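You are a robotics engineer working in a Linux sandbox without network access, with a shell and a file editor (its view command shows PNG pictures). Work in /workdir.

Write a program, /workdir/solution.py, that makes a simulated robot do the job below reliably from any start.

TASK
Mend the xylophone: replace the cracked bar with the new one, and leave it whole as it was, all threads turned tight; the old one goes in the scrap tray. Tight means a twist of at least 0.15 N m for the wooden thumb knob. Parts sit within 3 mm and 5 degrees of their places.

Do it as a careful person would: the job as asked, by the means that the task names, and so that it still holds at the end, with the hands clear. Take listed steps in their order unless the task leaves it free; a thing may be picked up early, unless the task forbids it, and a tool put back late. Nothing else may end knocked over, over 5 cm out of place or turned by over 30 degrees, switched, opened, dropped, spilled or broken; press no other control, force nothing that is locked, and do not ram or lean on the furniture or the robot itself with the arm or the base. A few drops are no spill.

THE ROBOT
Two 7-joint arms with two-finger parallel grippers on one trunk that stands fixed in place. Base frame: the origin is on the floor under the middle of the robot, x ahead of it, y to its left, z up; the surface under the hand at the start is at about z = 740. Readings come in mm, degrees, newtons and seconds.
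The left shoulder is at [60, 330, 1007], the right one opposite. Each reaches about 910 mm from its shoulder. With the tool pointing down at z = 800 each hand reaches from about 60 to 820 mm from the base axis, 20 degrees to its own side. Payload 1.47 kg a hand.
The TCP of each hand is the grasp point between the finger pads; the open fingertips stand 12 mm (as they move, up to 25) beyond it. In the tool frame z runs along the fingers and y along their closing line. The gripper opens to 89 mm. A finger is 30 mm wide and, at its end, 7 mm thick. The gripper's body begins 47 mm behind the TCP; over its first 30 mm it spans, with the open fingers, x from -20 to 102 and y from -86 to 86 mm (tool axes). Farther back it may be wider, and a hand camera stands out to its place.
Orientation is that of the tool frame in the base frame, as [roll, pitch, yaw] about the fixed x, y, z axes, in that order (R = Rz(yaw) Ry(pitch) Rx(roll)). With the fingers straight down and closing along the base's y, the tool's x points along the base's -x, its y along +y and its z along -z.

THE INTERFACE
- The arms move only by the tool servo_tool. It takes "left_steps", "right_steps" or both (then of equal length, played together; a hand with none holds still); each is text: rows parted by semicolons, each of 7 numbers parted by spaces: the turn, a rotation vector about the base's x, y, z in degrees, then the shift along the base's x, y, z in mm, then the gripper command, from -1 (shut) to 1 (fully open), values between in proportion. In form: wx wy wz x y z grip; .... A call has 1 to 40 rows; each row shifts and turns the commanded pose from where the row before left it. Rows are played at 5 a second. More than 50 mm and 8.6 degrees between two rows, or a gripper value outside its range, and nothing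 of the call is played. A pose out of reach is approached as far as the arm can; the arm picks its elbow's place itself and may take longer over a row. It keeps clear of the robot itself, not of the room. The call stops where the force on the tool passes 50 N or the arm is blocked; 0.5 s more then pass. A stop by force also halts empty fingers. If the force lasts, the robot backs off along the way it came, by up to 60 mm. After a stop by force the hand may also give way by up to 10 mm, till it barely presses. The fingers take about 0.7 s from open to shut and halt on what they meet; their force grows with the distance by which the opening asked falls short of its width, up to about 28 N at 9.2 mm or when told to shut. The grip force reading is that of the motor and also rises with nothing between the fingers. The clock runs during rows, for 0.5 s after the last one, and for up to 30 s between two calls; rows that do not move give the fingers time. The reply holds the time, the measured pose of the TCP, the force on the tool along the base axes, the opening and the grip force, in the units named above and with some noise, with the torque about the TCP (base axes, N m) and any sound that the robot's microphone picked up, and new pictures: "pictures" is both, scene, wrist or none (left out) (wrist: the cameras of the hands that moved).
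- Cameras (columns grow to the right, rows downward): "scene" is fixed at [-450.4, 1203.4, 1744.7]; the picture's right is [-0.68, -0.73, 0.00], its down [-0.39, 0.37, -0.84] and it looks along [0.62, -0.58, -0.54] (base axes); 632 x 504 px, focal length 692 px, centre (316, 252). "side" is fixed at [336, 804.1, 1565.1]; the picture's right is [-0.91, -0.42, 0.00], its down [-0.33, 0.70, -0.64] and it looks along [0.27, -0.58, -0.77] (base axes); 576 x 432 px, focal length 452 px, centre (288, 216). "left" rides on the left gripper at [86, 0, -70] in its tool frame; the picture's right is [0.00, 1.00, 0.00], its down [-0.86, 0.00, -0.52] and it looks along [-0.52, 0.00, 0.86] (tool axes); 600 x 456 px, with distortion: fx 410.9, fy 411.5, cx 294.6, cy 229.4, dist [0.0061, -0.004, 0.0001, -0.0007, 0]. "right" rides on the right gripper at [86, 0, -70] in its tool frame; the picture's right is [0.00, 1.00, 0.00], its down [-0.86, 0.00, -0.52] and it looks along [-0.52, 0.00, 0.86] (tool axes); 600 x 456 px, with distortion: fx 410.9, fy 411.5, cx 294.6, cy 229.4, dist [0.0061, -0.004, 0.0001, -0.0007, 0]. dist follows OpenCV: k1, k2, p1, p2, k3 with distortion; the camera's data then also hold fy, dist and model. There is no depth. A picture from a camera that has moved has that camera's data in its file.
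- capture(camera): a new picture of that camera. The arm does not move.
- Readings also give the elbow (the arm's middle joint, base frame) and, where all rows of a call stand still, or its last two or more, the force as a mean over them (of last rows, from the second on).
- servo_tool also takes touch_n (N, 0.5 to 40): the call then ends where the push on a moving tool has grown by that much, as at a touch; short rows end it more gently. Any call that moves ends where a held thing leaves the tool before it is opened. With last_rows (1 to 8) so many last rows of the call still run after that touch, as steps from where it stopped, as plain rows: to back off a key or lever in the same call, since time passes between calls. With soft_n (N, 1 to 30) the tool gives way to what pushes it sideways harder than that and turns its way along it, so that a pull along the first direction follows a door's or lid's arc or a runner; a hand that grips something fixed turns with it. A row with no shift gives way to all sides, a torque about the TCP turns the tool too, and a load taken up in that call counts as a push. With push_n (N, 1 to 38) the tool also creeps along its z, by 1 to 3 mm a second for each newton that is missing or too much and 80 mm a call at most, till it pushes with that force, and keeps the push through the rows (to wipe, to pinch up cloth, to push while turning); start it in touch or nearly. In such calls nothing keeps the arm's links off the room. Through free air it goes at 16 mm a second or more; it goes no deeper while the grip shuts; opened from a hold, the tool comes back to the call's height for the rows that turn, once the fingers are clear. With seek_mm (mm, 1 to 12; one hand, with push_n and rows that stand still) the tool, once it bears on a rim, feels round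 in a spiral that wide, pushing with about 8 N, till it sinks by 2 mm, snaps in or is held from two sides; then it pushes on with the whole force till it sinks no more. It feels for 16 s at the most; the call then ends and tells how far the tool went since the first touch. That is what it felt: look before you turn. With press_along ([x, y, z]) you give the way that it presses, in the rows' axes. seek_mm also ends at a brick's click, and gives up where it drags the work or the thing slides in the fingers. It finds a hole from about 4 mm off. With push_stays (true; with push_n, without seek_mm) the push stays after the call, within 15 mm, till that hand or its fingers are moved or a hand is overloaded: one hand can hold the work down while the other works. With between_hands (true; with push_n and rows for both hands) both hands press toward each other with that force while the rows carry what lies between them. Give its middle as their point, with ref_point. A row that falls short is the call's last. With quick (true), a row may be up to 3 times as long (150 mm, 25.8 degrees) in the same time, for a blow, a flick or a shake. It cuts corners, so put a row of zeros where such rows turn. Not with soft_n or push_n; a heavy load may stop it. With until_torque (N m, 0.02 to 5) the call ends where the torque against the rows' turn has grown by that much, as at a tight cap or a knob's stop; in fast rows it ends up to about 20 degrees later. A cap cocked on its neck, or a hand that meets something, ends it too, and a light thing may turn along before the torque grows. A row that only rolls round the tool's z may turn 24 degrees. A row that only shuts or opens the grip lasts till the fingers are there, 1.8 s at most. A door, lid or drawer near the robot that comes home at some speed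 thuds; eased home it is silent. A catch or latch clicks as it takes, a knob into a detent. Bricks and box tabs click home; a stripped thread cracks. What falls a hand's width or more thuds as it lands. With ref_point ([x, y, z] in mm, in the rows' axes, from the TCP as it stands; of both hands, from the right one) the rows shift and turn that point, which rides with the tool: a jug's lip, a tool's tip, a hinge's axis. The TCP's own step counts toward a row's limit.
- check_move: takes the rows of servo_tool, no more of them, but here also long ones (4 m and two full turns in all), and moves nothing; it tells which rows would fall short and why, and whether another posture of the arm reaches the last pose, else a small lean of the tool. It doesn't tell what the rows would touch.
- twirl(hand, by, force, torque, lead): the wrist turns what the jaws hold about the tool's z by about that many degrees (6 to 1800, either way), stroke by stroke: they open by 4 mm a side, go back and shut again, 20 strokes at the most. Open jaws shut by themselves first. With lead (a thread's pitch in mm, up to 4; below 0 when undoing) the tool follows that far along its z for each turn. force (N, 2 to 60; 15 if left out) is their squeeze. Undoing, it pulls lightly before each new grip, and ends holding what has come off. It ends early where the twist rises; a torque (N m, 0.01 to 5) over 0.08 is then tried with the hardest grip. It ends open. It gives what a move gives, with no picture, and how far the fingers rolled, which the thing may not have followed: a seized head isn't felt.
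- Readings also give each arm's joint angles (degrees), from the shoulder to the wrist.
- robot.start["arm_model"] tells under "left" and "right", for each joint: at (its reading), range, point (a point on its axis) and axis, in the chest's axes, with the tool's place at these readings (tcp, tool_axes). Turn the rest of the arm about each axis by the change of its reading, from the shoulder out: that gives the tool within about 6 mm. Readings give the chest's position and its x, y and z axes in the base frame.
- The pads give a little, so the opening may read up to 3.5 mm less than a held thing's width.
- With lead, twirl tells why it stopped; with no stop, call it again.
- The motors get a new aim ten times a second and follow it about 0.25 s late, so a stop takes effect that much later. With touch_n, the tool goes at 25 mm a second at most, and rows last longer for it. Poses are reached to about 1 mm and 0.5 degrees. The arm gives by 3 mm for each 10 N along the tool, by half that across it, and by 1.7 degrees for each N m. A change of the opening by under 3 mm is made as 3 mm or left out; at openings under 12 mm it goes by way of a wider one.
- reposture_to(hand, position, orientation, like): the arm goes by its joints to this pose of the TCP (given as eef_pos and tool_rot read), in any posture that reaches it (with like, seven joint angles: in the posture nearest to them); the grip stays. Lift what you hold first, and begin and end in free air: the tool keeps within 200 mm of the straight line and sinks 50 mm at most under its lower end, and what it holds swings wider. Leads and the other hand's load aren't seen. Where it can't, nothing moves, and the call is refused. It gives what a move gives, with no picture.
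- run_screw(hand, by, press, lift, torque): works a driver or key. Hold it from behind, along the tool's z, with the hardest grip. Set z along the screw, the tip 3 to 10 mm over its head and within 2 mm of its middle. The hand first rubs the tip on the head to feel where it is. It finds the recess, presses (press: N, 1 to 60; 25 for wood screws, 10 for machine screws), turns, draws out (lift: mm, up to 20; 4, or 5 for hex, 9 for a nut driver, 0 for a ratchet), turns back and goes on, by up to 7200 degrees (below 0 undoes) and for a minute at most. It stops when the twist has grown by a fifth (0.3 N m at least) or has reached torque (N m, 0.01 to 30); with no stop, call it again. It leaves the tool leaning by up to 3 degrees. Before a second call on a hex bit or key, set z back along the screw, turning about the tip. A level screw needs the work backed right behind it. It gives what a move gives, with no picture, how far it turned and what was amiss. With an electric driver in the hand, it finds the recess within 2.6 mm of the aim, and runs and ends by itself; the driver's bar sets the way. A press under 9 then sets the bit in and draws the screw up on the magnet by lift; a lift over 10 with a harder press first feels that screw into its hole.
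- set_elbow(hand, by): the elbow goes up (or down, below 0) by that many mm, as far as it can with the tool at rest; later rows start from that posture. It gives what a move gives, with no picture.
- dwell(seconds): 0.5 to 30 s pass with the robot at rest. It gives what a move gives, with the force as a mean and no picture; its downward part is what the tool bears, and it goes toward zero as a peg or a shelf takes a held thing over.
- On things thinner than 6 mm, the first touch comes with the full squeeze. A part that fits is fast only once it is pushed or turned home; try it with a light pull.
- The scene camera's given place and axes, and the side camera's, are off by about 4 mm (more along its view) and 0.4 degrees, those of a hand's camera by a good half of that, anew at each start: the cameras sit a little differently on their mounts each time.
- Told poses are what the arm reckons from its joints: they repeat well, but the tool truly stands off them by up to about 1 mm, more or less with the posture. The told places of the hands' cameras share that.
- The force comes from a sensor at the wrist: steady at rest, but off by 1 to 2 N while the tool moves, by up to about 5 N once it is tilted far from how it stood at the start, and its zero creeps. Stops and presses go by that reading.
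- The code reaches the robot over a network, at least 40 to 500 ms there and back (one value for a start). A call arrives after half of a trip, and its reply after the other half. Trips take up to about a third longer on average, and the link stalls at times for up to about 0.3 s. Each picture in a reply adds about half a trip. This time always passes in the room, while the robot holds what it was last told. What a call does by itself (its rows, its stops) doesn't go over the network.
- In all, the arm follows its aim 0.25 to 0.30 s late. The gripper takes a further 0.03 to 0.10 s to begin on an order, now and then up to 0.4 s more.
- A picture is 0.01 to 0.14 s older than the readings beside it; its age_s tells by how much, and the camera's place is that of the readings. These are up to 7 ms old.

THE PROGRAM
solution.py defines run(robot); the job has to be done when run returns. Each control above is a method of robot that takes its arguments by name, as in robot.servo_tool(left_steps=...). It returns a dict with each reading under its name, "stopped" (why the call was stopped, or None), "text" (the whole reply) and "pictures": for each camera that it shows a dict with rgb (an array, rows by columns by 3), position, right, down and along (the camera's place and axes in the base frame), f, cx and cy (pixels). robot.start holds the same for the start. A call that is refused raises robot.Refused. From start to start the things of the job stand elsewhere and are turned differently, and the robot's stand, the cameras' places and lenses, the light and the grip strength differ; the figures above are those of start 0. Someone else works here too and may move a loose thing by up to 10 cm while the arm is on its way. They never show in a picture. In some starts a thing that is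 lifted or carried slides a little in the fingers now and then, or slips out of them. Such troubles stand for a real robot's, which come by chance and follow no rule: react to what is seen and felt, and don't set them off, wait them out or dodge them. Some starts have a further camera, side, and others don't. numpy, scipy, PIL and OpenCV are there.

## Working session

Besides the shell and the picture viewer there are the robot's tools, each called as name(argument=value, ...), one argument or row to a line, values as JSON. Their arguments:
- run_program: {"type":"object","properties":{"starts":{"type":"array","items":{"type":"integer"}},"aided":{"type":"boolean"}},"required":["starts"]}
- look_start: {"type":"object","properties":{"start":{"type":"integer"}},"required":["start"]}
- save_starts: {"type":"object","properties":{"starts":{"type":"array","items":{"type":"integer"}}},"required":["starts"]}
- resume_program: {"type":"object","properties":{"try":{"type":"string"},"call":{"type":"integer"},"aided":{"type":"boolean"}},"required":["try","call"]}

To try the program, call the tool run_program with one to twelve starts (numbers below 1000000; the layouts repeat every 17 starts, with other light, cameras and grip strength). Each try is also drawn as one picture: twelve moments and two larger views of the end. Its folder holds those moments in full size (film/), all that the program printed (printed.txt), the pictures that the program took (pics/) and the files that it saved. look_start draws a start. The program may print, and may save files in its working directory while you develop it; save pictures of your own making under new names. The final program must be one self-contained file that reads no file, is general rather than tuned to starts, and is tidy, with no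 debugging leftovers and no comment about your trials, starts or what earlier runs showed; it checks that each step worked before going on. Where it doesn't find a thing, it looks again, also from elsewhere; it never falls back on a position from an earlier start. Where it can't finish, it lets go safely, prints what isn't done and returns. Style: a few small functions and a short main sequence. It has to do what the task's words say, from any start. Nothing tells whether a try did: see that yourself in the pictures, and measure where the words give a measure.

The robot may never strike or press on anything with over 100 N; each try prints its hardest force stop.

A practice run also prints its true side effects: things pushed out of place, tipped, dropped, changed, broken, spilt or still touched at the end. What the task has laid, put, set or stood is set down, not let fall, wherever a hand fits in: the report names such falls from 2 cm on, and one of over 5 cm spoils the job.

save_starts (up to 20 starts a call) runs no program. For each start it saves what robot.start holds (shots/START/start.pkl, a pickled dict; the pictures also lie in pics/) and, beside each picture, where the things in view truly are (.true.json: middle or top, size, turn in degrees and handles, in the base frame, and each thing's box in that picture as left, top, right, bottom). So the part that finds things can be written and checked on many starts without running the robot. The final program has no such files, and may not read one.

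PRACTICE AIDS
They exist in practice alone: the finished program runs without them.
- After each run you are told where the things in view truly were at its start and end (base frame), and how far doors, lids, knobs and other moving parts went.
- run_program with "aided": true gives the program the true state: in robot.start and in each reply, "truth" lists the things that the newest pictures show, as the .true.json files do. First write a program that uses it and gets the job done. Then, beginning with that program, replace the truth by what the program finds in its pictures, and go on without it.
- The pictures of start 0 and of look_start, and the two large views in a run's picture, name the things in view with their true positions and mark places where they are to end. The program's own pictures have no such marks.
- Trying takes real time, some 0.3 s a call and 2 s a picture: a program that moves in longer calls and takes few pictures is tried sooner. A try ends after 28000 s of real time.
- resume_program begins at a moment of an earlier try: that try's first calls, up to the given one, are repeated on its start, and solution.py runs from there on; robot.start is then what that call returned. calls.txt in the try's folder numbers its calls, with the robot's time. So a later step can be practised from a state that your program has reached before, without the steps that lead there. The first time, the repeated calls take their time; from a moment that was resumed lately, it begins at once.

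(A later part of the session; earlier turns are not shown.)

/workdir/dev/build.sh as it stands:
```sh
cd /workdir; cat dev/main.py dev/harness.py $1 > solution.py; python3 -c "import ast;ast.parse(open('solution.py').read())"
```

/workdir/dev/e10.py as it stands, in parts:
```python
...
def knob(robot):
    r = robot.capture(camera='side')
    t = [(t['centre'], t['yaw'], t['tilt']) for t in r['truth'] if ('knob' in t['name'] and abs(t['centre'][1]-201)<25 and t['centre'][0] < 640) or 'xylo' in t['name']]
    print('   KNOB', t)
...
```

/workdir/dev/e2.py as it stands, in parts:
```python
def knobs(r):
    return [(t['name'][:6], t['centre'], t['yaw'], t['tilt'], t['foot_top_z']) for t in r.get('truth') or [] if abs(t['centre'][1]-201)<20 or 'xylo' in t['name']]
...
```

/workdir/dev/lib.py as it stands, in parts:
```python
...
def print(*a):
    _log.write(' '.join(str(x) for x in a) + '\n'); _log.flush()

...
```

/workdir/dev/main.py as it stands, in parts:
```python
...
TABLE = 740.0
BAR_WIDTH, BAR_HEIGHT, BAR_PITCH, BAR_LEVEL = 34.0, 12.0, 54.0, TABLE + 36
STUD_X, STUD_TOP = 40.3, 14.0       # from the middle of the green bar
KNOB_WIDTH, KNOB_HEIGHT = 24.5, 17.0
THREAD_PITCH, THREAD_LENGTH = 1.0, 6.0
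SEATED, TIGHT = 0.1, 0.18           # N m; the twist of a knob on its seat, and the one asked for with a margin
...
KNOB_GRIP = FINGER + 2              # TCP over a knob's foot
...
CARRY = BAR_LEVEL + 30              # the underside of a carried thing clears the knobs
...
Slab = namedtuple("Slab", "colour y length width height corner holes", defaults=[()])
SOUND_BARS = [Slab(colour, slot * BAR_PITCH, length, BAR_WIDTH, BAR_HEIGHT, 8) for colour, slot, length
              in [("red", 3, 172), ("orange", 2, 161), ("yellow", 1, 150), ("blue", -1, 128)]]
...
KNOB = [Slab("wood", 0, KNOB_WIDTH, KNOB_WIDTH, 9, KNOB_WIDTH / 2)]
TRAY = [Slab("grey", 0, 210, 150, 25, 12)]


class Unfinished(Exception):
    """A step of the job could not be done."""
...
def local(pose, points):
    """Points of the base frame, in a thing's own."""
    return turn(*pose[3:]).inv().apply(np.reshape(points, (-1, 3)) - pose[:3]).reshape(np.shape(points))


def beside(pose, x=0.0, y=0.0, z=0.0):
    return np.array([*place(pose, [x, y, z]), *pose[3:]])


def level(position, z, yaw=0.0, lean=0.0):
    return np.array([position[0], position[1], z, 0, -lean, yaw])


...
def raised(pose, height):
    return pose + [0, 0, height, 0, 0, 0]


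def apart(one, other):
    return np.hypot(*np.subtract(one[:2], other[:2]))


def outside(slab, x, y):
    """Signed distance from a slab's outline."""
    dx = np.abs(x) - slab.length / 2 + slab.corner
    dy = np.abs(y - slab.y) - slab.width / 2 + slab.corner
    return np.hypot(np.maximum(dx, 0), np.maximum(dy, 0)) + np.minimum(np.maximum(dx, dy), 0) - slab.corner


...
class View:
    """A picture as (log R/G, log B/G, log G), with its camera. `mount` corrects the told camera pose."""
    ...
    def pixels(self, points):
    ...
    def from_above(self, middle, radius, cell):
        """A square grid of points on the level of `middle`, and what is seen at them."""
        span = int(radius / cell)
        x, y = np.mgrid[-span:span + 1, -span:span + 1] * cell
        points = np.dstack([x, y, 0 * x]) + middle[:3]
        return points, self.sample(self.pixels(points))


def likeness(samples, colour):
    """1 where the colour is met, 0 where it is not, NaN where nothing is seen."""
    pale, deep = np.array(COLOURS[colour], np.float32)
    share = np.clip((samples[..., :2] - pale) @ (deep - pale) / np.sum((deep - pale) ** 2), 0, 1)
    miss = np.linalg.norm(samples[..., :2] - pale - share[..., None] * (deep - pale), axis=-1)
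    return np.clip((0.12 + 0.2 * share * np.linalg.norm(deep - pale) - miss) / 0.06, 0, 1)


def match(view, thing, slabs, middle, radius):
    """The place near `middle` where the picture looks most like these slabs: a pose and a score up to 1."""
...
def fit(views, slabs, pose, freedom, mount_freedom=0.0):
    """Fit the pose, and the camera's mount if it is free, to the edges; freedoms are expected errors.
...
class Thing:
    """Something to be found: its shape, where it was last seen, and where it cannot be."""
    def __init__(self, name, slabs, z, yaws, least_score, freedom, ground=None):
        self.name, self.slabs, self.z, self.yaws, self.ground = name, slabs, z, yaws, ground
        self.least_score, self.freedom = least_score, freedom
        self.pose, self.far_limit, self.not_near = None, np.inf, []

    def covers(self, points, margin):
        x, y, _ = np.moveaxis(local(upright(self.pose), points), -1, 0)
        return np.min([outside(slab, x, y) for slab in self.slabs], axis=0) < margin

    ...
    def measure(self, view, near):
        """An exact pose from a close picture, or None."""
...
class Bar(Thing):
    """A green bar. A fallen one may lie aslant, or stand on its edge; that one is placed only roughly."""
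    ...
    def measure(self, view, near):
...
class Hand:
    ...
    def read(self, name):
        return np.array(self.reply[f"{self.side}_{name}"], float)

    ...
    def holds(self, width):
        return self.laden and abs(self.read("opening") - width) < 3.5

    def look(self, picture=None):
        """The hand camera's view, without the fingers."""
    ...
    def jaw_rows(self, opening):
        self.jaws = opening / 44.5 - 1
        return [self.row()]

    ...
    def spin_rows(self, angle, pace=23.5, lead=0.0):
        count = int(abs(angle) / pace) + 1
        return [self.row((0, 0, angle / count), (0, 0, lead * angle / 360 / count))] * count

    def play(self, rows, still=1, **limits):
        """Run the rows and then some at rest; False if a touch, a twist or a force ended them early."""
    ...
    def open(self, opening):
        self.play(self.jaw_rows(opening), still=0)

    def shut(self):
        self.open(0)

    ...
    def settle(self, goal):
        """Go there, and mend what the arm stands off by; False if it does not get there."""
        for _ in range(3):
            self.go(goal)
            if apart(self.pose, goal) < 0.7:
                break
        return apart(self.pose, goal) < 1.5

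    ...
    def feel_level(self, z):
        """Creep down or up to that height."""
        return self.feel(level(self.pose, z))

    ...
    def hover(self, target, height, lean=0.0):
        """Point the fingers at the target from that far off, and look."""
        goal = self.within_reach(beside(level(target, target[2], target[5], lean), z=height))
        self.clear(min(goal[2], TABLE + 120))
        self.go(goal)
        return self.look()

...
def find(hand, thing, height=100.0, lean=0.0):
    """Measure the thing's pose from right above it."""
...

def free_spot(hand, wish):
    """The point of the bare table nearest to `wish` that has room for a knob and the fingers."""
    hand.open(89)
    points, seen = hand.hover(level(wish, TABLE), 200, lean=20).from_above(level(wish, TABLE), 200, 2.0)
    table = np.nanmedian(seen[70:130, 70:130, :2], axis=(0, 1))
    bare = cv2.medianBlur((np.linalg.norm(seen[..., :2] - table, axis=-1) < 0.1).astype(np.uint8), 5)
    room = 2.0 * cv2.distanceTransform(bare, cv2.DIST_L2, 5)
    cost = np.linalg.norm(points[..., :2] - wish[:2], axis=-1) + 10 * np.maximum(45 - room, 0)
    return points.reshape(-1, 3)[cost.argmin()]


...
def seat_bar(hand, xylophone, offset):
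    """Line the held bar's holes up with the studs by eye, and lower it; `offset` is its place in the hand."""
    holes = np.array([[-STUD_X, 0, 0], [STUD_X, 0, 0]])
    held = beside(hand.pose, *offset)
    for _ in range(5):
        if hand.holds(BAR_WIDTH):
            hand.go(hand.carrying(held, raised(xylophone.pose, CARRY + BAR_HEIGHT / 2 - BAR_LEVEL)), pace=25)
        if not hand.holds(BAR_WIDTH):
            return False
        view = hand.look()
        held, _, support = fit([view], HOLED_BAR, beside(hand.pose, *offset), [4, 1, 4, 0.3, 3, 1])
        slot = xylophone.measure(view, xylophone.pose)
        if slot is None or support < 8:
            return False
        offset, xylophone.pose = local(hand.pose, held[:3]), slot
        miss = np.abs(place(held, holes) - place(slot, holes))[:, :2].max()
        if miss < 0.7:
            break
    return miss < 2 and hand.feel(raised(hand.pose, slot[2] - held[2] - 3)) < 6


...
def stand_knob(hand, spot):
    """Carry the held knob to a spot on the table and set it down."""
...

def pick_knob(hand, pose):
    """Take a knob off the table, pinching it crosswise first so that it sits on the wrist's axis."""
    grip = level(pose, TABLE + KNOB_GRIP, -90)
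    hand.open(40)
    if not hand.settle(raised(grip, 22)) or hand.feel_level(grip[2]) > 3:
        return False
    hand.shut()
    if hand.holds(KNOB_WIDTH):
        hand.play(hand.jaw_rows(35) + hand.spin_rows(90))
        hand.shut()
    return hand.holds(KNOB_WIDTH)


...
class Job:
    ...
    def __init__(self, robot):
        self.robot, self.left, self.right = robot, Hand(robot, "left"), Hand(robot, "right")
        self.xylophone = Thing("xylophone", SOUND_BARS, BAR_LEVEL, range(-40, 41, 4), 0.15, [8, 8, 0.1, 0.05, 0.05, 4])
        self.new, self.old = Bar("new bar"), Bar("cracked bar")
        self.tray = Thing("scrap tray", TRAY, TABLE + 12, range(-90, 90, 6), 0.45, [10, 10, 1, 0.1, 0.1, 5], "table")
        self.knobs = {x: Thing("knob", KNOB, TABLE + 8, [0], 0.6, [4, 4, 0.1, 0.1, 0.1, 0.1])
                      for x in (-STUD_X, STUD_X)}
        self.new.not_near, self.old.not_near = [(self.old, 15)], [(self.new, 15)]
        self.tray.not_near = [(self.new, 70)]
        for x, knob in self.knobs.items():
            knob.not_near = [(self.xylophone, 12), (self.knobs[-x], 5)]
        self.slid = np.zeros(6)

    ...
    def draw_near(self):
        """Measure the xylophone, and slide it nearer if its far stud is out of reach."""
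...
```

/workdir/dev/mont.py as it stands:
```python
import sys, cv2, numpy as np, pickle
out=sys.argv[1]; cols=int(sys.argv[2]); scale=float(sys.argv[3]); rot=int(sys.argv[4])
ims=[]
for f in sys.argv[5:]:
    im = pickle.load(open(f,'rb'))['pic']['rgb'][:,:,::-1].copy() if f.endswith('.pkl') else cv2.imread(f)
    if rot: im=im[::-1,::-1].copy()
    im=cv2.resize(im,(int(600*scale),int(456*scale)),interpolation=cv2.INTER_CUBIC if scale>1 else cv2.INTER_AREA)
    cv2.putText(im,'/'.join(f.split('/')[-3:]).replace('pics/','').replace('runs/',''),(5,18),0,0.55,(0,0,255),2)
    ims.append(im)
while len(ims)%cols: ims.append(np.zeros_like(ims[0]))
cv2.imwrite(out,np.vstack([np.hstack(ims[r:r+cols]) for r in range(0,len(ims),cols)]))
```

```bash
cd /workdir && ls runs/040_start200/pics/*.png | tail -24; ls runs/040_start205/pics/*.png | tail -14; p=runs/040_start200/pics; python3 dev/mont.py /tmp/m1.png 3 0.8 1 $p/182_left.png $p/187_left.png $p/189_left.png $p/193_left.png $p/195_left.png $p/203_left.png $p/208_left.png $p/218_left.png $p/240_left.png; p=runs/040_start205/pics;  python3 dev/mont.py /tmp/m2.png 3 0.8 1 $p/203_left.png $p/206_left.png $p/208_left.png $p/217_left.png $p/221_left.png $p/233_left.png $p/243_left.png $p/254_left.png $p/265_left.png
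```

```text
runs/040_start200/pics/187_left.png
runs/040_start200/pics/189_left.png
runs/040_start200/pics/193_left.png
runs/040_start200/pics/195_left.png
runs/040_start200/pics/203_left.png
runs/040_start200/pics/206_left.png
runs/040_start200/pics/208_left.png
runs/040_start200/pics/216_left.png
runs/040_start200/pics/218_left.png
runs/040_start200/pics/227_left.png
runs/040_start200/pics/229_left.png
runs/040_start200/pics/238_left.png
runs/040_start200/pics/240_left.png
runs/040_start200/pics/241_scene.png
runs/040_start200/pics/243_left.png
runs/040_start200/pics/244_side.png
runs/040_start200/pics/248_left.png
runs/040_start200/pics/250_left.png
runs/040_start200/pics/252_left.png
runs/040_start200/pics/255_left.png
runs/040_start200/pics/257_left.png
runs/040_start200/pics/261_left.png
runs/040_start200/pics/263_left.png
runs/040_start200/pics/266_left.png
runs/040_start205/pics/201_left.png
runs/040_start205/pics/203_left.png
runs/040_start205/pics/206_left.png
runs/040_start205/pics/208_left.png
runs/040_start205/pics/217_left.png
runs/040_start205/pics/219_left.png
runs/040_start205/pics/221_left.png
runs/040_start205/pics/231_left.png
runs/040_start205/pics/233_left.png
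runs/040_start205/pics/243_left.png
runs/040_start205/pics/252_left.png
runs/040_start205/pics/254_left.png
runs/040_start205/pics/263_left.png
runs/040_start205/pics/265_left.png
```

View /tmp/m1.png

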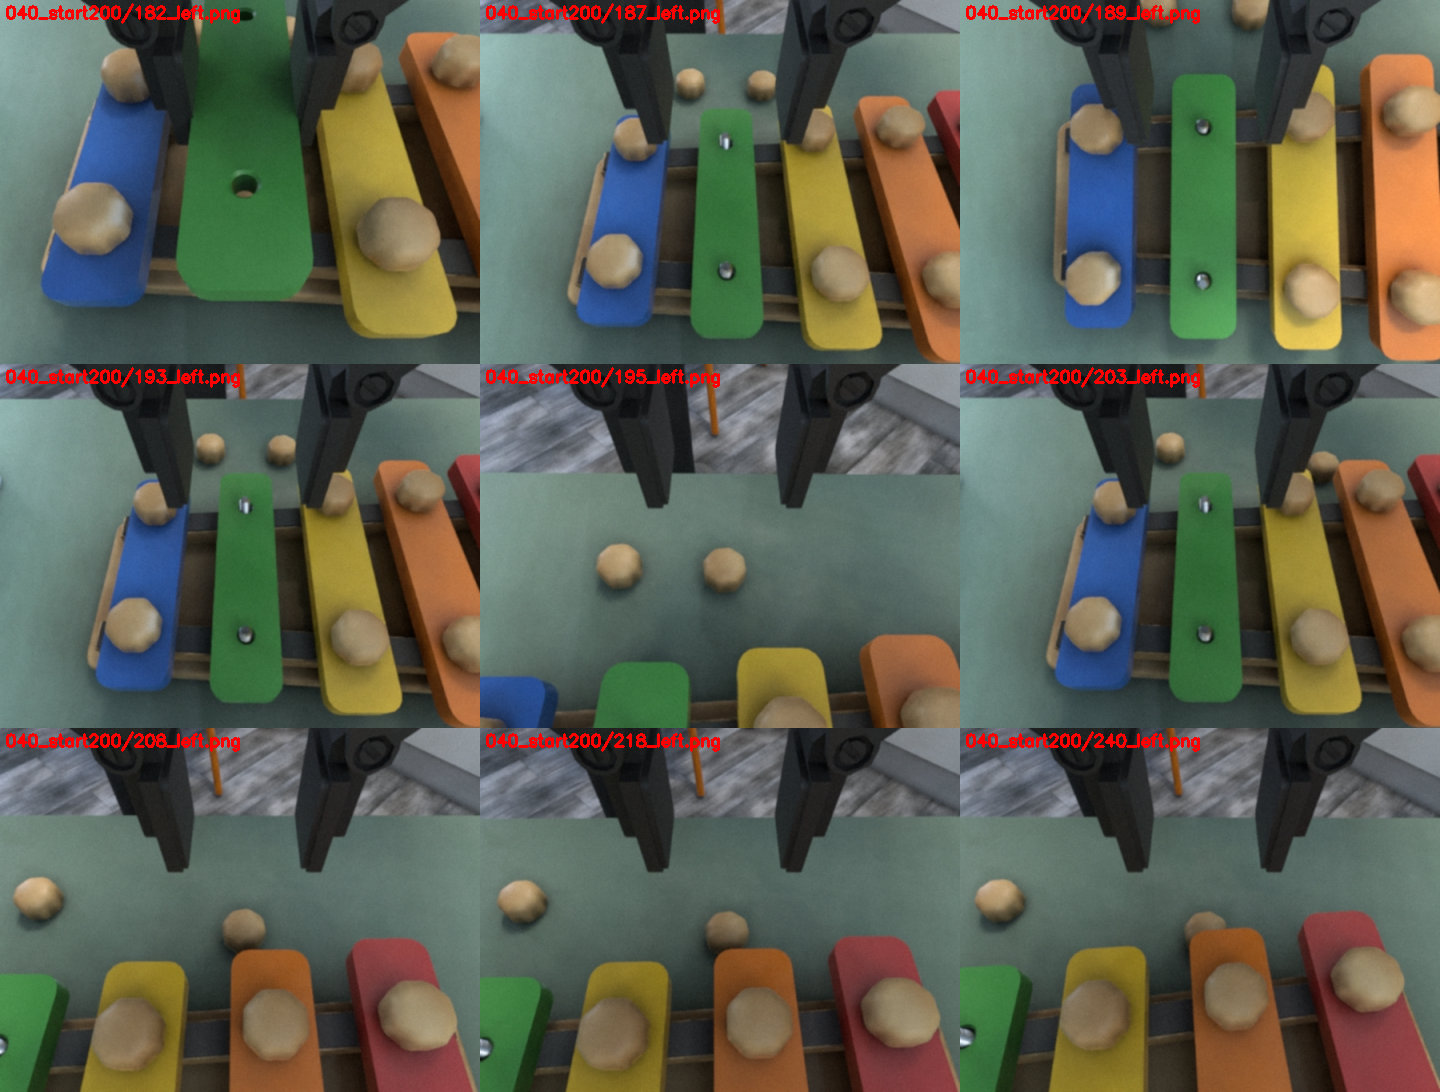

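View /tmp/m2.png

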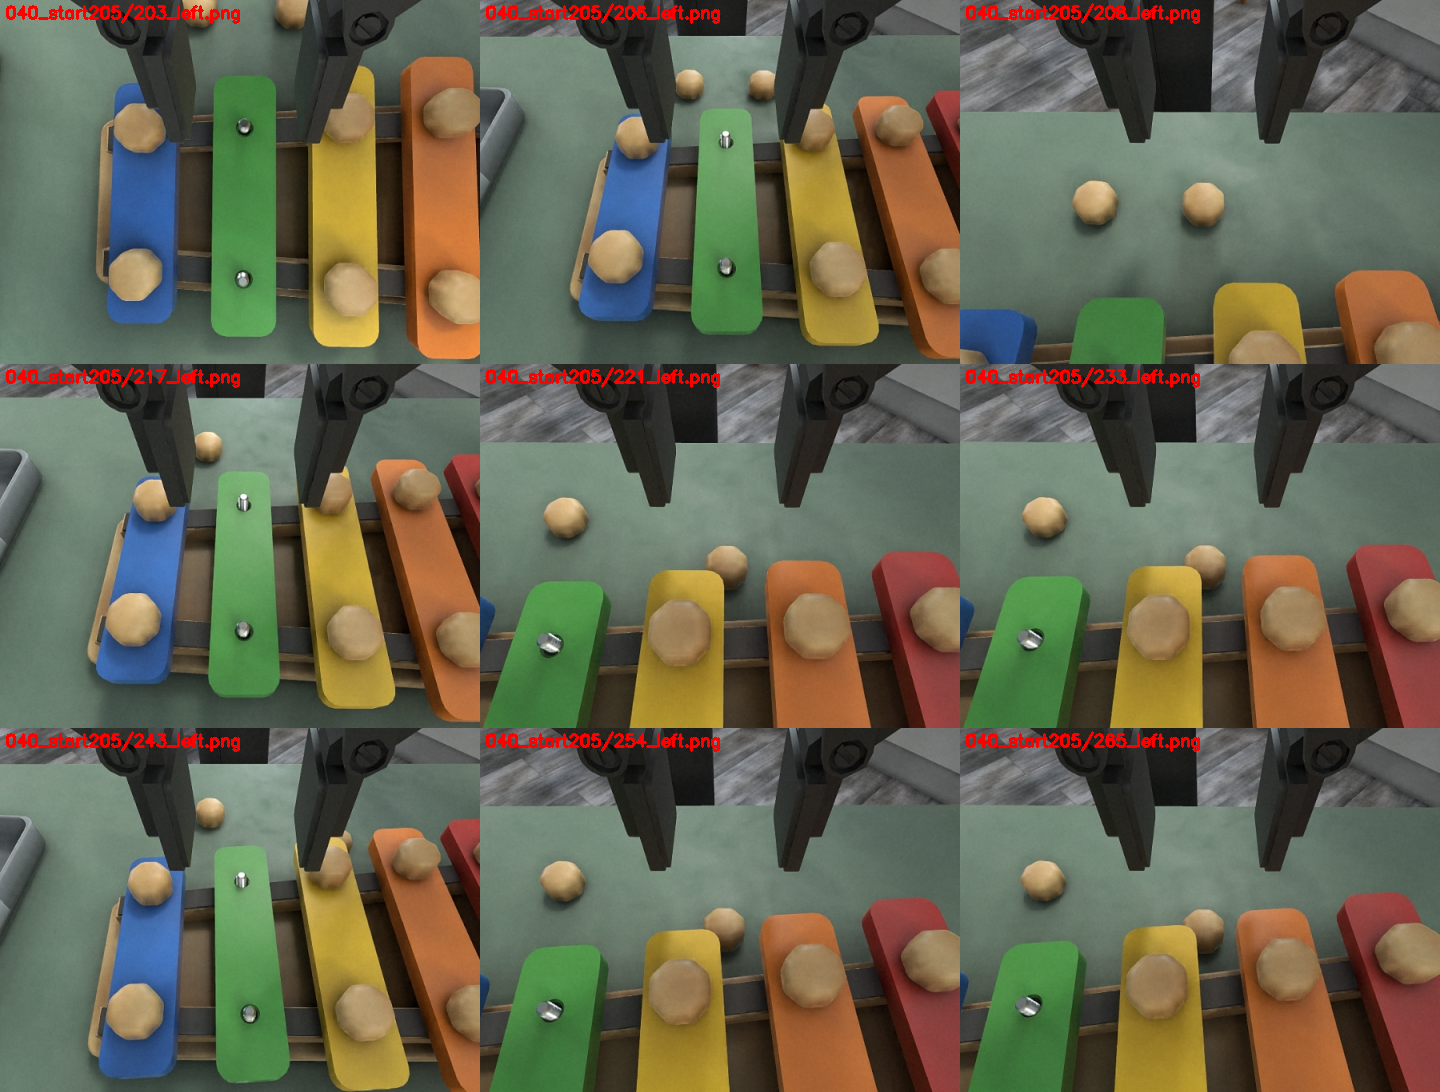

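```bash
cd /workdir && cat dev/harness.py; cat runs/040_start200/pics/208_left.json; cat dev/sumry.py | head -40
```

```text
# ================= development harness (not part of the final program) =================
import pickle as _pk, functools as _ft, traceback as _tb
_log = open('log.txt', 'w')
_depth = [0]; _n = [0]
np.set_printoptions(precision=1, suppress=True, linewidth=200)
def _w(*a):
    _log.write(' ' * _depth[0] + ' '.join(str(x) for x in a) + '\n'); _log.flush()
def _short(v):
    if isinstance(v, Hand): return v.side
    if isinstance(v, Thing): return v.name
    if isinstance(v, View): return 'pic%d' % getattr(v, 'n', -1)
    if isinstance(v, Slab): return v.colour
    if isinstance(v, (list, tuple)): return '(' + ', '.join(_short(x) for x in v) + ')'
    if isinstance(v, (float, np.floating)): return '%.2f' % v
    if callable(v) or isinstance(v, (range, _Proxy, Job)): return '_'
    return ' '.join(str(v).split())[:90]
def _trace(f, enter=True):
    @_ft.wraps(f)
    def g(*a, **k):
        if enter: _w('>', f.__name__, _short(a), k or '')
        _depth[0] += 1
        try: r = f(*a, **k)
        finally: _depth[0] -= 1
        _w('<', f.__name__, '' if enter else _short(a[:2]), '=', _short(r))
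        return r
    return g
class _Proxy:
    def __init__(s, r): s._r = r; s.start = r.start; s.Refused = r.Refused
    def __getattr__(s, name):
        def call(**k):
            _n[0] += 1
            try: r = getattr(s._r, name)(**k)
            except s.Refused as e: _w('REFUSED', name, e); raise
            if name == 'capture':
                T = [(t['name'][:6], [int(c) for c in t['centre']], int(t['yaw']), t['tilt']) for t in r.get('truth') or []
                     if 'xylo' in t['name'] or 'new' in t['name'] or 'crack' in t['name'] or ('knob' in t['name'] and (t['centre'][2] != 790 or t['tilt']))]
                _w('#%d' % _n[0], 'capture', k['camera'], T or '')
            else:
                h = 'right' if 'right_steps' in k or k.get('hand') == 'right' else 'left'
                rows = np.array([[float(x) for x in q.split()] for q in k[h + '_steps'].split(';')]) if name == 'servo_tool' else np.zeros((1, 7))
                _w('#%d' % _n[0], r['time'], name[:5], h[0], len(rows), 'd', *rows[:, [3, 4, 5, 2]].sum(0).round(1), '| p', *r[h + '_eef_pos'], 'r', *r[h + '_tool_rot'], 'J', *[int(r[h + '_joint angles'][j]) for j in (0, 1, 2, 6)],
                   'F', *r[h + '_ft_force'], 'T', r[h + '_torque'][2], 'op', r[h + '_opening'], ('STOP ' + r['stopped'][:110]) if r['stopped'] else '',
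                   *[l for l in r['text'].split('\n') if 'sound' in l.lower() or 'hear' in l.lower() or 'out of reach' in l])
            return r
        return call
_vi = View.__init__
def _vinit(s, *a, **k): _vi(s, *a, **k); s.n = _n[0]
View.__init__ = _vinit
for _name, _f in list(globals().items()):
    if callable(_f) and getattr(_f, '__module__', None) == __name__ and not isinstance(_f, type) and not _name.startswith('_'):
        if _name in ('match', 'fit', 'least_lean'): globals()[_name] = _trace(_f, False)
        elif _f.__code__.co_varnames[:1] in (('hand',), ('hands',)) and _name not in ('places_to_look', 'regrip', 'bears_pull'): globals()[_name] = _trace(_f)
for _name, _f in list(vars(Job).items()):
    if callable(_f) and _name[0] != '_' and _name not in ('scrap_place', 'on_studs'): setattr(Job, _name, _trace(_f))
_run = run
def run(robot):
    try: _run(_Proxy(robot))
    except Exception as e: _w(_tb.format_exc()); print('CRASH', repr(e))
{"position": [671.4, 230.1, 917.9], "right": [0.0001, -1.0, -0.0036], "down": [-0.8581, -0.002, 0.5134], "along": [-0.5134, 0.0031, -0.8581], "f": 410.9, "cx": 294.6, "cy": 229.4, "fy": 411.5, "dist": [0.0061, -0.004, 0.0001, -0.0007, 0], "model": "radial", "age_s": 0.116}# compact summary of runs: false steps, odd stops, sounds, true jumps of things
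import sys,re,glob,ast,numpy as np
for run in sorted(sum((glob.glob('runs/'+a) for a in sys.argv[1:]),[]),key=lambda r:int(r.split('start')[1])):
    L=open(run+'/log.txt').read().split('\n'); out=[]; call=0; jm=0; pos={}
    for i,l in enumerate(L):
        m=re.match(r'\s*#(\d+)',l)
        if m: call=int(m[1])
        m=re.search(r' J (-?\d+) ',l)
        if m and 'servo l' in l and call>4: jm=max(jm,abs(int(m[1])))
        m=re.match(r'\s*< (\w+)  = False',l)
        if m and m[1]!='on_studs': out.append(f'{m[1]}=F@{call}')
        if 'STOP' in l and 'changed by as much' not in l and 'torque grew' not in l: out.append(f'@{call} '+re.sub(r'stopped in row \d+ \(\w+ hand\): ','',l[l.index('STOP'):])[:60])
        if re.search('sound|hear',l): out.append(f'@{call} '+l[re.search('sound|hear',l).start():][:40])
        if 'out of reach' in l: out.append(f'reach@{call}')
        if 'REFUSED' in l or 'Traceback' in l: out.append(f'@{call} '+l.strip()[:80])
        if 'capture s' in l: out.append(f'search@{call}')
        if ' repos ' in l and call>6: out.append(f'repos{l.split()[3]}@{call}')
        if '> slide (' in l: out.append(f'slide@{call}')
    print(run[5:],'J1max',jm,'|',' '.join(out[:14]),'...' if len(out)>14 else '')
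```

View /workdir/start0/pics/000_side.png

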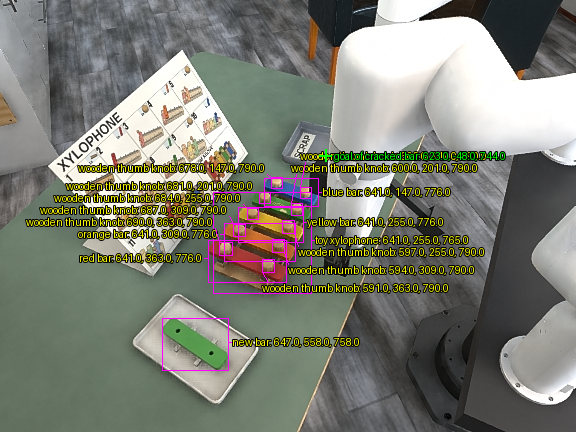

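```bash
cd /workdir && cat > dev/jumps.py <<'EOF'
import re,glob,ast,numpy as np
seen=set()
for f in sorted(glob.glob('runs/*/log.txt')):
    prev=[]; xyl=None
    for l in open(f):
        if 'capture' in l and '[(' in l:
            try: T=ast.literal_eval(l[l.index('[('):].strip())
            except Exception: continue
            for t in T:
                if 'xy' in t[0]: xyl=t
            K=[np.array(t[1]) for t in T if t[0].startswith('wood') and t[1][2]<752]
            if len(K)==2:
                if len(prev)==2:
                    for k in K:
                        d=[np.hypot(*(k-p)[:2]) for p in prev]
                        if min(d)>15 and xyl:
                            a=np.radians(xyl[2]+90); R=np.array([[np.cos(a),np.sin(a)],[-np.sin(a),np.cos(a)]])
                            other=[q for q in K if q is not k][0]
                            p=prev[int(np.argmax([np.hypot(*(other-p)[:2]) for p in prev]))]
                            print(f[5:-8],l.split()[0],'from',(R@(p-xyl[1])[:2]).round()+[0,54],'to',(R@(k-xyl[1])[:2]).round()+[0,54],'abs',k,'d',round(np.hypot(*(k-p)[:2])),'other',round(np.hypot(*(k-other)[:2])))
                prev=K
EOF
python3 dev/jumps.py
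cat > /tmp/t.py <<'EOF'
import sys,json,cv2,numpy as np
sys.path.insert(0,'/workdir/dev')
from main import *
np.set_printoptions(precision=1,suppress=True)
def V(p):
    d=json.load(open(p+'.json')); d['rgb']=cv2.imread(p+'.png')[:,:,::-1]; return View(d)
for run,xs,ks,xn,kn in (('200','203','208',[670,140],[585,230]),('205','217','221',[640,40],[560,100])):
    X=Thing("xylophone", SOUND_BARS, BAR_LEVEL, range(-40, 41, 4), 0.15, [8, 8, 0.1, 0.05, 0.05, 4])
    K=Thing("knob", KNOB, TABLE + 8, [0], 0.5, [4, 4, 0.1, 0.1, 0.1, 0.1])
    X.pose=X.measure(V(f'/workdir/runs/040_start{run}/pics/{xs}_left'),np.array(xn)); K.not_near=[(X,0)]
    v=V(f'/workdir/runs/040_start{run}/pics/{ks}_left')
    print(match(v,K,KNOB,np.array(kn),30))
    p,_=match(v,K,KNOB,np.array(kn),30); p,_,s=fit([v],KNOB,p,K.freedom)
    print(run,X.pose,p,s,local(X.pose,p[:3]))
EOF
python3 /tmp/t.py
```

```text
018_start8 #195 from [-127.   32.] to [-164.   97.] abs [477 293 748] d 74 other 128
028_start134 #183 from [-130.   34.] to [-188.   17.] abs [446   6 748] d 60 other 75
(array([583., 230., 748.,   0.,   0.,   0.]), np.float32(0.9331479))
200 [693.  135.2 775.9  -0.   -0.    0.3] [584.9 230.7 748.   -0.   -0.    0. ] 13.08977566858947 [-107.5   96.1  -27.8]
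(array([558., 108., 748.,   0.,   0.,   0.]), np.float32(0.8575395))
205 [653.5  34.5 775.8  -0.1  -0.   -0.1] [560.  106.9 748.   -0.    0.   -0. ] 13.007596123493895 [-93.6  72.2 -27.7]
```

```bash
cd /workdir && python3 - <<'EOF'
import glob,re
for f in sorted(glob.glob('runs/*/log.txt')):
    stack=[]; 
    for l in open(f):
        s=l.strip()
        if s.startswith('> '):
            d=len(l)-len(l.lstrip()); stack=stack[:d]+[s.split()[1]]
        if 'left the tool' in l:
            print(f[5:-8],s.split()[0],stack, re.search(r'\| p (.*?) r ',l)[1] if '| p' in l else '')
EOF
ls runs | wc -l; grep -l "slipped" runs/*/printed.txt; python3 dev/sumry.py '031_*' '030_*' '029_*' '028_*' | cut -c1-250
```

```text
010_start1 45.8 [] 
018_start1 #150 ['fit_new_bar', 'lift_bar'] 667.1 364.3 824.5
020_start1 #135 ['scrap_old_bar', 'lift_bar'] 653.7 34.2 814.9
021_start111 #126 ['scrap_old_bar', 'lift_bar'] 639.3 58.5 826.0
021_start111 #138 ['scrap_old_bar', 'lift_bar'] 639.8 57.9 832.8
023_start120 #296 ['fit_new_bar', 'gather_bar', 'lay_bar'] 664.5 317.3 854.3
023_start125 #202 ['fit_new_bar', 'grip_bar'] 668.1 394.0 789.0
023_start125 #315 ['fit_new_bar', 'seat_bar'] 677.4 137.6 835.1
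023_start127 #232 ['fit_new_bar', 'gather_bar'] 608.0 337.2 828.5
024_start119 #417 ['fit_new_bar', 'lift_bar'] 643.2 556.9 792.7
024_start129 #239 ['fit_new_bar', 'gather_bar'] 685.1 257.3 775.9
024_start129 #293 ['fit_new_bar', 'gather_bar'] 687.1 247.6 775.8
031_start146 #135 ['scrap_old_bar', 'lift_bar'] 654.7 31.1 814.6
031_start147 #114 ['scrap_old_bar', 'lift_bar'] 533.8 26.4 820.0
165
runs/040_start201/printed.txt
runs/040_start206/printed.txt
029_start1 J1max 51 | slide@16 reposr@120 slide@278 
028_start1 J1max 53 | slide@16 reposr@118 slide@278 
030_start111 J1max 52 |  
029_start111 J1max 58 | reposr@108 search@237 search@251 start_thread=F@276 @279 STOP the force on the tool passed its limit at 52 N (the rea search@284 search@289 search@292 
028_start111 J1max 58 | reposr@109 pick_knob=F@219 
028_start130 J1max 98 |  
028_start131 J1max 75 |  
028_start132 J1max 53 | slide@16 pick_knob=F@222 slide@280 
028_start133 J1max 88 |  
028_start134 J1max 55 | slide@16 reposr@118 pick_knob=F@179 slide@288 
028_start135 J1max 59 | reposr@108 
031_start136 J1max 71 |  
031_start137 J1max 52 | slide@16 reposr@114 pick_knob=F@224 slide@283 
031_start138 J1max 59 | reposr@106 
031_start139 J1max 63 | reposr@107 
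031_start140 J1max 84 |  
031_start141 J1max 58 | reposr@107 
031_start142 J1max 53 |  
031_start143 J1max 55 | slide@16 reposr@115 slide@271 
031_start144 J1max 66 |  
031_start145 J1max 57 | reposr@107 pick_knob=F@223 search@230 search@233 
031_start146 J1max 53 | slide@16 reposr@116 @135 STOP the held thing left the tool; the commanded pose is now lift_bar=F@135 slide@285 
031_start147 J1max 100 | @114 STOP the held thing left the tool; the commanded pose is now lift_bar=F@114 
```

```bash
cd /workdir && cat > /tmp/t2.py <<'EOF'
import sys,json,cv2,glob,numpy as np
sys.path.insert(0,'/workdir/dev')
from main import *
np.set_printoptions(precision=1,suppress=True)
def V(p):
    d=json.load(open(p+'.json')); d['rgb']=cv2.imread(p+'.png')[:,:,::-1]; return View(d),d
tiles=[]
for run in sorted(glob.glob('runs/040_*')+glob.glob('runs/031_*')+glob.glob('runs/028_*')):
    P=[]
    for j in sorted(glob.glob(run+'/pics/*_left.json')):
        d=json.load(open(j))
        if abs(d['position'][2]-1023)<6 and abs(d['along'][0]+0.19)<0.03: P.append(j[:-5])
    if len(P)<2: print(run,P); continue
    v,d=V(P[1])
    K=Thing("knob", KNOB, TABLE + 8, [0], 0.6, [4, 4, 0.1, 0.1, 0.1, 0.1])
    near=np.array([d['position'][0]+11,d['position'][1]-64])
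    p,sc=match(v,K,KNOB,near,40); p,_,s=fit([v],KNOB,p,K.freedom)
    pts,seen=v.from_above(level(p,TABLE+8),100,1.0)
    bare=likeness(seen,'table')>0.5
    r=np.linalg.norm(pts[...,:2]-p[:2],axis=-1)
    print(run,p[:2],round(float(sc),2),round(s,1),'clutter',int((~bare&(r>16)&(r<40)).sum()))
    px=v.pixels(pts).astype(np.float32)
    rgb=cv2.remap(np.ascontiguousarray(d['rgb'][:,:,::-1]),px,None,cv2.INTER_LINEAR)
    m=rgb.copy(); m[~bare]=(255,0,255)
    tiles.append(np.hstack([rgb,m])[::-1])
while len(tiles)%4: tiles.append(tiles[0]*0)
cv2.imwrite('/tmp/m1.png',np.vstack([np.hstack(tiles[i:i+4]) for i in range(0,len(tiles),4)]))
EOF
python3 /tmp/t2.py
```

```text
runs/028_start1 [521.7   0.4] 1.0 18.0 clutter 0
runs/028_start111 [510.9  30.1] 0.98 18.0 clutter 0
runs/028_start130 [405.9  -8.1] 0.98 18.0 clutter 0
runs/028_start131 [476.9  63.9] 1.0 18.0 clutter 0
runs/028_start132 [565.5 101.1] 1.0 18.0 clutter 0
runs/028_start133 [408.9  -5.7] 0.97 18.0 clutter 0
runs/028_start134 [506.6 -43.4] 0.96 18.0 clutter 0
runs/028_start135 [510.7  32.3] 0.96 18.0 clutter 0
runs/031_start136 [509.5 170.4] 0.99 18.0 clutter 0
runs/031_start137 [526.7   6. ] 0.99 18.0 clutter 0
runs/031_start138 [476.2 -74.4] 0.97 18.0 clutter 0
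runs/031_start139 [496.3  50.7] 0.94 18.0 clutter 0
runs/031_start140 [438.6  28.8] 0.97 18.0 clutter 0
runs/031_start141 [509.1  26.7] 1.0 18.0 clutter 0
runs/031_start142 [547.4  61.3] 0.97 18.0 clutter 0
runs/031_start143 [503.6 -37.6] 0.99 18.0 clutter 0
runs/031_start144 [511.  167.2] 0.97 18.0 clutter 0
runs/031_start145 [514.   26.2] 1.0 18.0 clutter 0
runs/031_start146 [527.8  -0.2] 1.0 18.0 clutter 0
runs/031_start147 [403.4  -8.7] 1.0 18.0 clutter 0
runs/040_start200 [562.6 105.4] 0.98 18.0 clutter 0
runs/040_start201 [406.4  -7.5] 0.96 18.0 clutter 0
runs/040_start202 [501.7 -41.5] 0.99 18.0 clutter 0
runs/040_start203 [510.4  31. ] 0.97 18.0 clutter 0
runs/040_start204 [512.5 168.3] 0.99 18.0 clutter 0
runs/040_start205 [523.9   4.4] 0.99 18.0 clutter 0
runs/040_start206 [473.9 -78.4] 0.95 18.0 clutter 0
runs/040_start207 [494.4  51. ] 1.0 17.1 clutter 0
runs/040_start208 [441.7  28.8] 0.95 18.0 clutter 0
runs/040_start209 [510.5  26.9] 0.97 18.0 clutter 0
runs/040_start210 [545.7  63.3] 0.99 18.0 clutter 0
runs/040_start211 [506.1 -36.5] 1.0 18.0 clutter 0
```

View /tmp/m1.png

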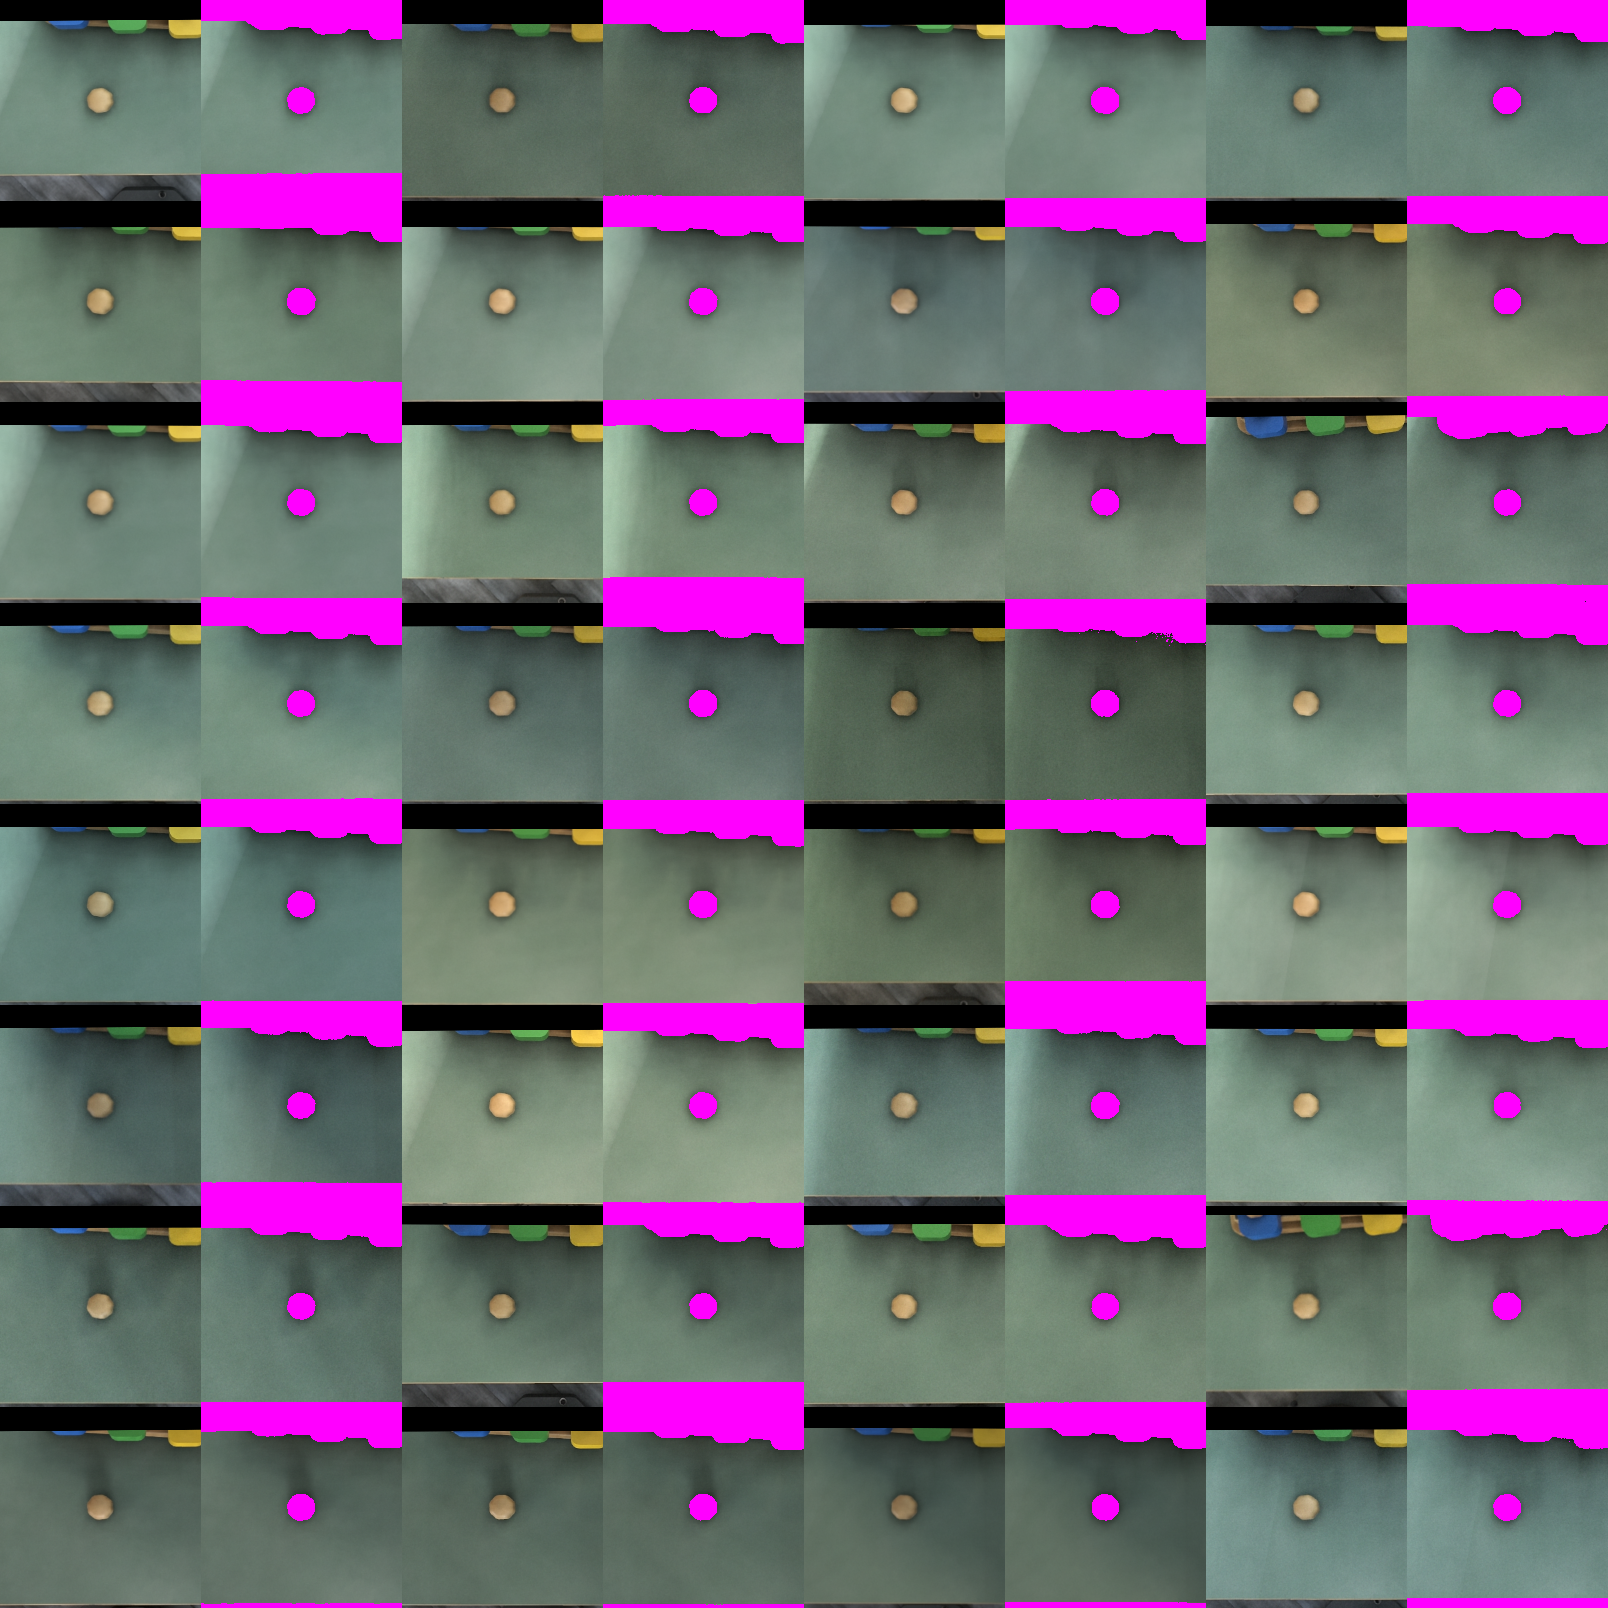

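```bash
cd /workdir && python3 - <<'EOF'
s=open('dev/main.py').read()
def rep(a,b):
    global s
    assert s.count(a)==1,(s.count(a),a)
    s=s.replace(a,b)
rep('''STUD_X, STUD_TOP = 40.3, 14.0       # from the middle of the green bar
KNOB_WIDTH, KNOB_HEIGHT = 24.5, 17.0
''','''STUD_X = 40.3                       # from the middle of the green bar
KNOB_WIDTH = 24.5
''')
rep('''TRAY = [Slab("grey", 0, 210, 150, 25, 12)]
''','''TRAY = [Slab("grey", 0, 210, 150, 25, 12)]
FRAME = [Slab("wood", BAR_PITCH, 135, 290, 30, 8)]
FINGERS = [Slab(None, side * 27, 30, 19, 42, 1) for side in (1, -1)]     # open round a knob, up to the bars' height
''')
rep('''        self.pose, self.far_limit, self.not_near = None, np.inf, []
''','''        self.pose, self.extent, self.far_limit, self.not_near = None, slabs, np.inf, []
''')
rep('''        return np.min([outside(slab, x, y) for slab in self.slabs], axis=0) < margin''','''        return np.min([outside(slab, x, y) for slab in self.extent], axis=0) < margin''')
rep('''def free_spot(hand, wish):
    """The point of the bare table nearest to `wish` that has room for a knob and the fingers."""
    hand.open(89)
    points, seen = hand.hover(level(wish, TABLE), 200, lean=20).from_above(level(wish, TABLE), 200, 2.0)
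    table = np.nanmedian(seen[70:130, 70:130, :2], axis=(0, 1))
    bare = cv2.medianBlur((np.linalg.norm(seen[..., :2] - table, axis=-1) < 0.1).astype(np.uint8), 5)
    room = 2.0 * cv2.distanceTransform(bare, cv2.DIST_L2, 5)
    cost = np.linalg.norm(points[..., :2] - wish[:2], axis=-1) + 10 * np.maximum(45 - room, 0)
    return points.reshape(-1, 3)[cost.argmin()]
''','''def bare_table(view, middle):
    """A 2 mm grid of points round `middle`, their distances from it, and 1 where the bare table is seen."""
    points, seen = view.from_above(middle, 200, 2.0)
    bare = cv2.medianBlur((likeness(seen, "table") > 0.5).astype(np.uint8), 5)
    return points, np.linalg.norm(points - middle[:3], axis=-1), bare


def free_spot(hand, wish):
    """The point of the bare table nearest to `wish` that has room for a knob and the fingers."""
    hand.open(89)
    points, distance, bare = bare_table(hand.hover(level(wish, TABLE), 200, lean=20), level(wish, TABLE))
    room = 2.0 * cv2.distanceTransform(bare, cv2.DIST_L2, 5)
    return points.reshape(-1, 3)[np.argmin(distance + 10 * np.maximum(50 - room, 0))]


def clutter_round(view, knob):
    """The points of other things that lie where the fingers would turn round a knob."""
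    points, distance, bare = bare_table(view, level(knob, BAR_LEVEL))
    return points[(bare == 0) & (distance > 18) & (distance < 42)]
''')
rep('''def pick_knob(hand, pose):
    """Take a knob off the table, pinching it crosswise first so that it sits on the wrist's axis."""
    grip = level(pose, TABLE + KNOB_GRIP, -90)
    hand.open(40)
    if not hand.settle(raised(grip, 22)) or hand.feel_level(grip[2]) > 3:
        return False
    hand.shut()
    if hand.holds(KNOB_WIDTH):
        hand.play(hand.jaw_rows(35) + hand.spin_rows(90))
        hand.shut()
    return hand.holds(KNOB_WIDTH)
''','''def pinch_knob(hand, grip):
    """Feel down round a knob on the table, and shut the fingers; True if they have it."""
    hand.open(36)
    if hand.settle(level(grip, CARRY + KNOB_GRIP, grip[5])) and hand.feel_level(TABLE + KNOB_GRIP) < 3:
        hand.shut()
    return hand.holds(KNOB_WIDTH)


def roomiest_grip(knob, clutter):
    """The hand's place and yaw on a knob, off its middle if need be, that keep the fingers clear of the clutter."""
    def cost(grip):
        x, y, _ = local(grip, clutter).T
        return sum(np.exp(-outside(finger, x, y) / 2).sum() for finger in FINGERS) + apart(grip, knob)

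    return min((beside(level(knob, knob[2], yaw), x) for yaw in range(-90, 90, 5) for x in range(-11, 12)), key=cost)


def pick_knob(hand, knob):
    """Take a knob off the table, pinching it crosswise first so that it sits on the wrist's axis.

    Where the fingers have no room to turn round it, it is only moved to a free spot.
    """
    pose = find(hand, knob, 200, lean=20)
    clutter = clutter_round(hand.look(), pose)
    if len(clutter) > 5:
        grip, spot = roomiest_grip(pose, clutter), free_spot(hand, pose)
        if pinch_knob(hand, grip):
            stand_knob(hand, spot + (grip - pose)[:3])
            knob.pose = level(spot, knob.z)
    elif pinch_knob(hand, level(pose, TABLE, -90)):
        hand.play(hand.jaw_rows(35) + hand.spin_rows(90))
        hand.shut()
    return hand.holds(KNOB_WIDTH)
''')
rep('''        self.new, self.old = Bar("new bar"), Bar("cracked bar")
''','''        self.xylophone.extent = SOUND_BARS + FRAME
        self.new, self.old = Bar("new bar"), Bar("cracked bar")
''')
rep('''knob.not_near = [(self.xylophone, 12), (self.knobs[-x], 5)]''','''knob.not_near = [(self.xylophone, 4), (self.knobs[-x], 5)]''')
rep('''        for _ in range(5):
            self.draw_near()
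            if pick_knob(hand, find(hand, knob)) and''','''        for _ in range(8):
            self.draw_near()
            if pick_knob(hand, knob) and''')
open('dev/main.py','w').write(s)
EOF
awk 'length>120' dev/main.py; sh dev/build.sh; python3 -m pyflakes dev/main.py 2>&1 | head
```

```text
python3.13: No module named pyflakes
```

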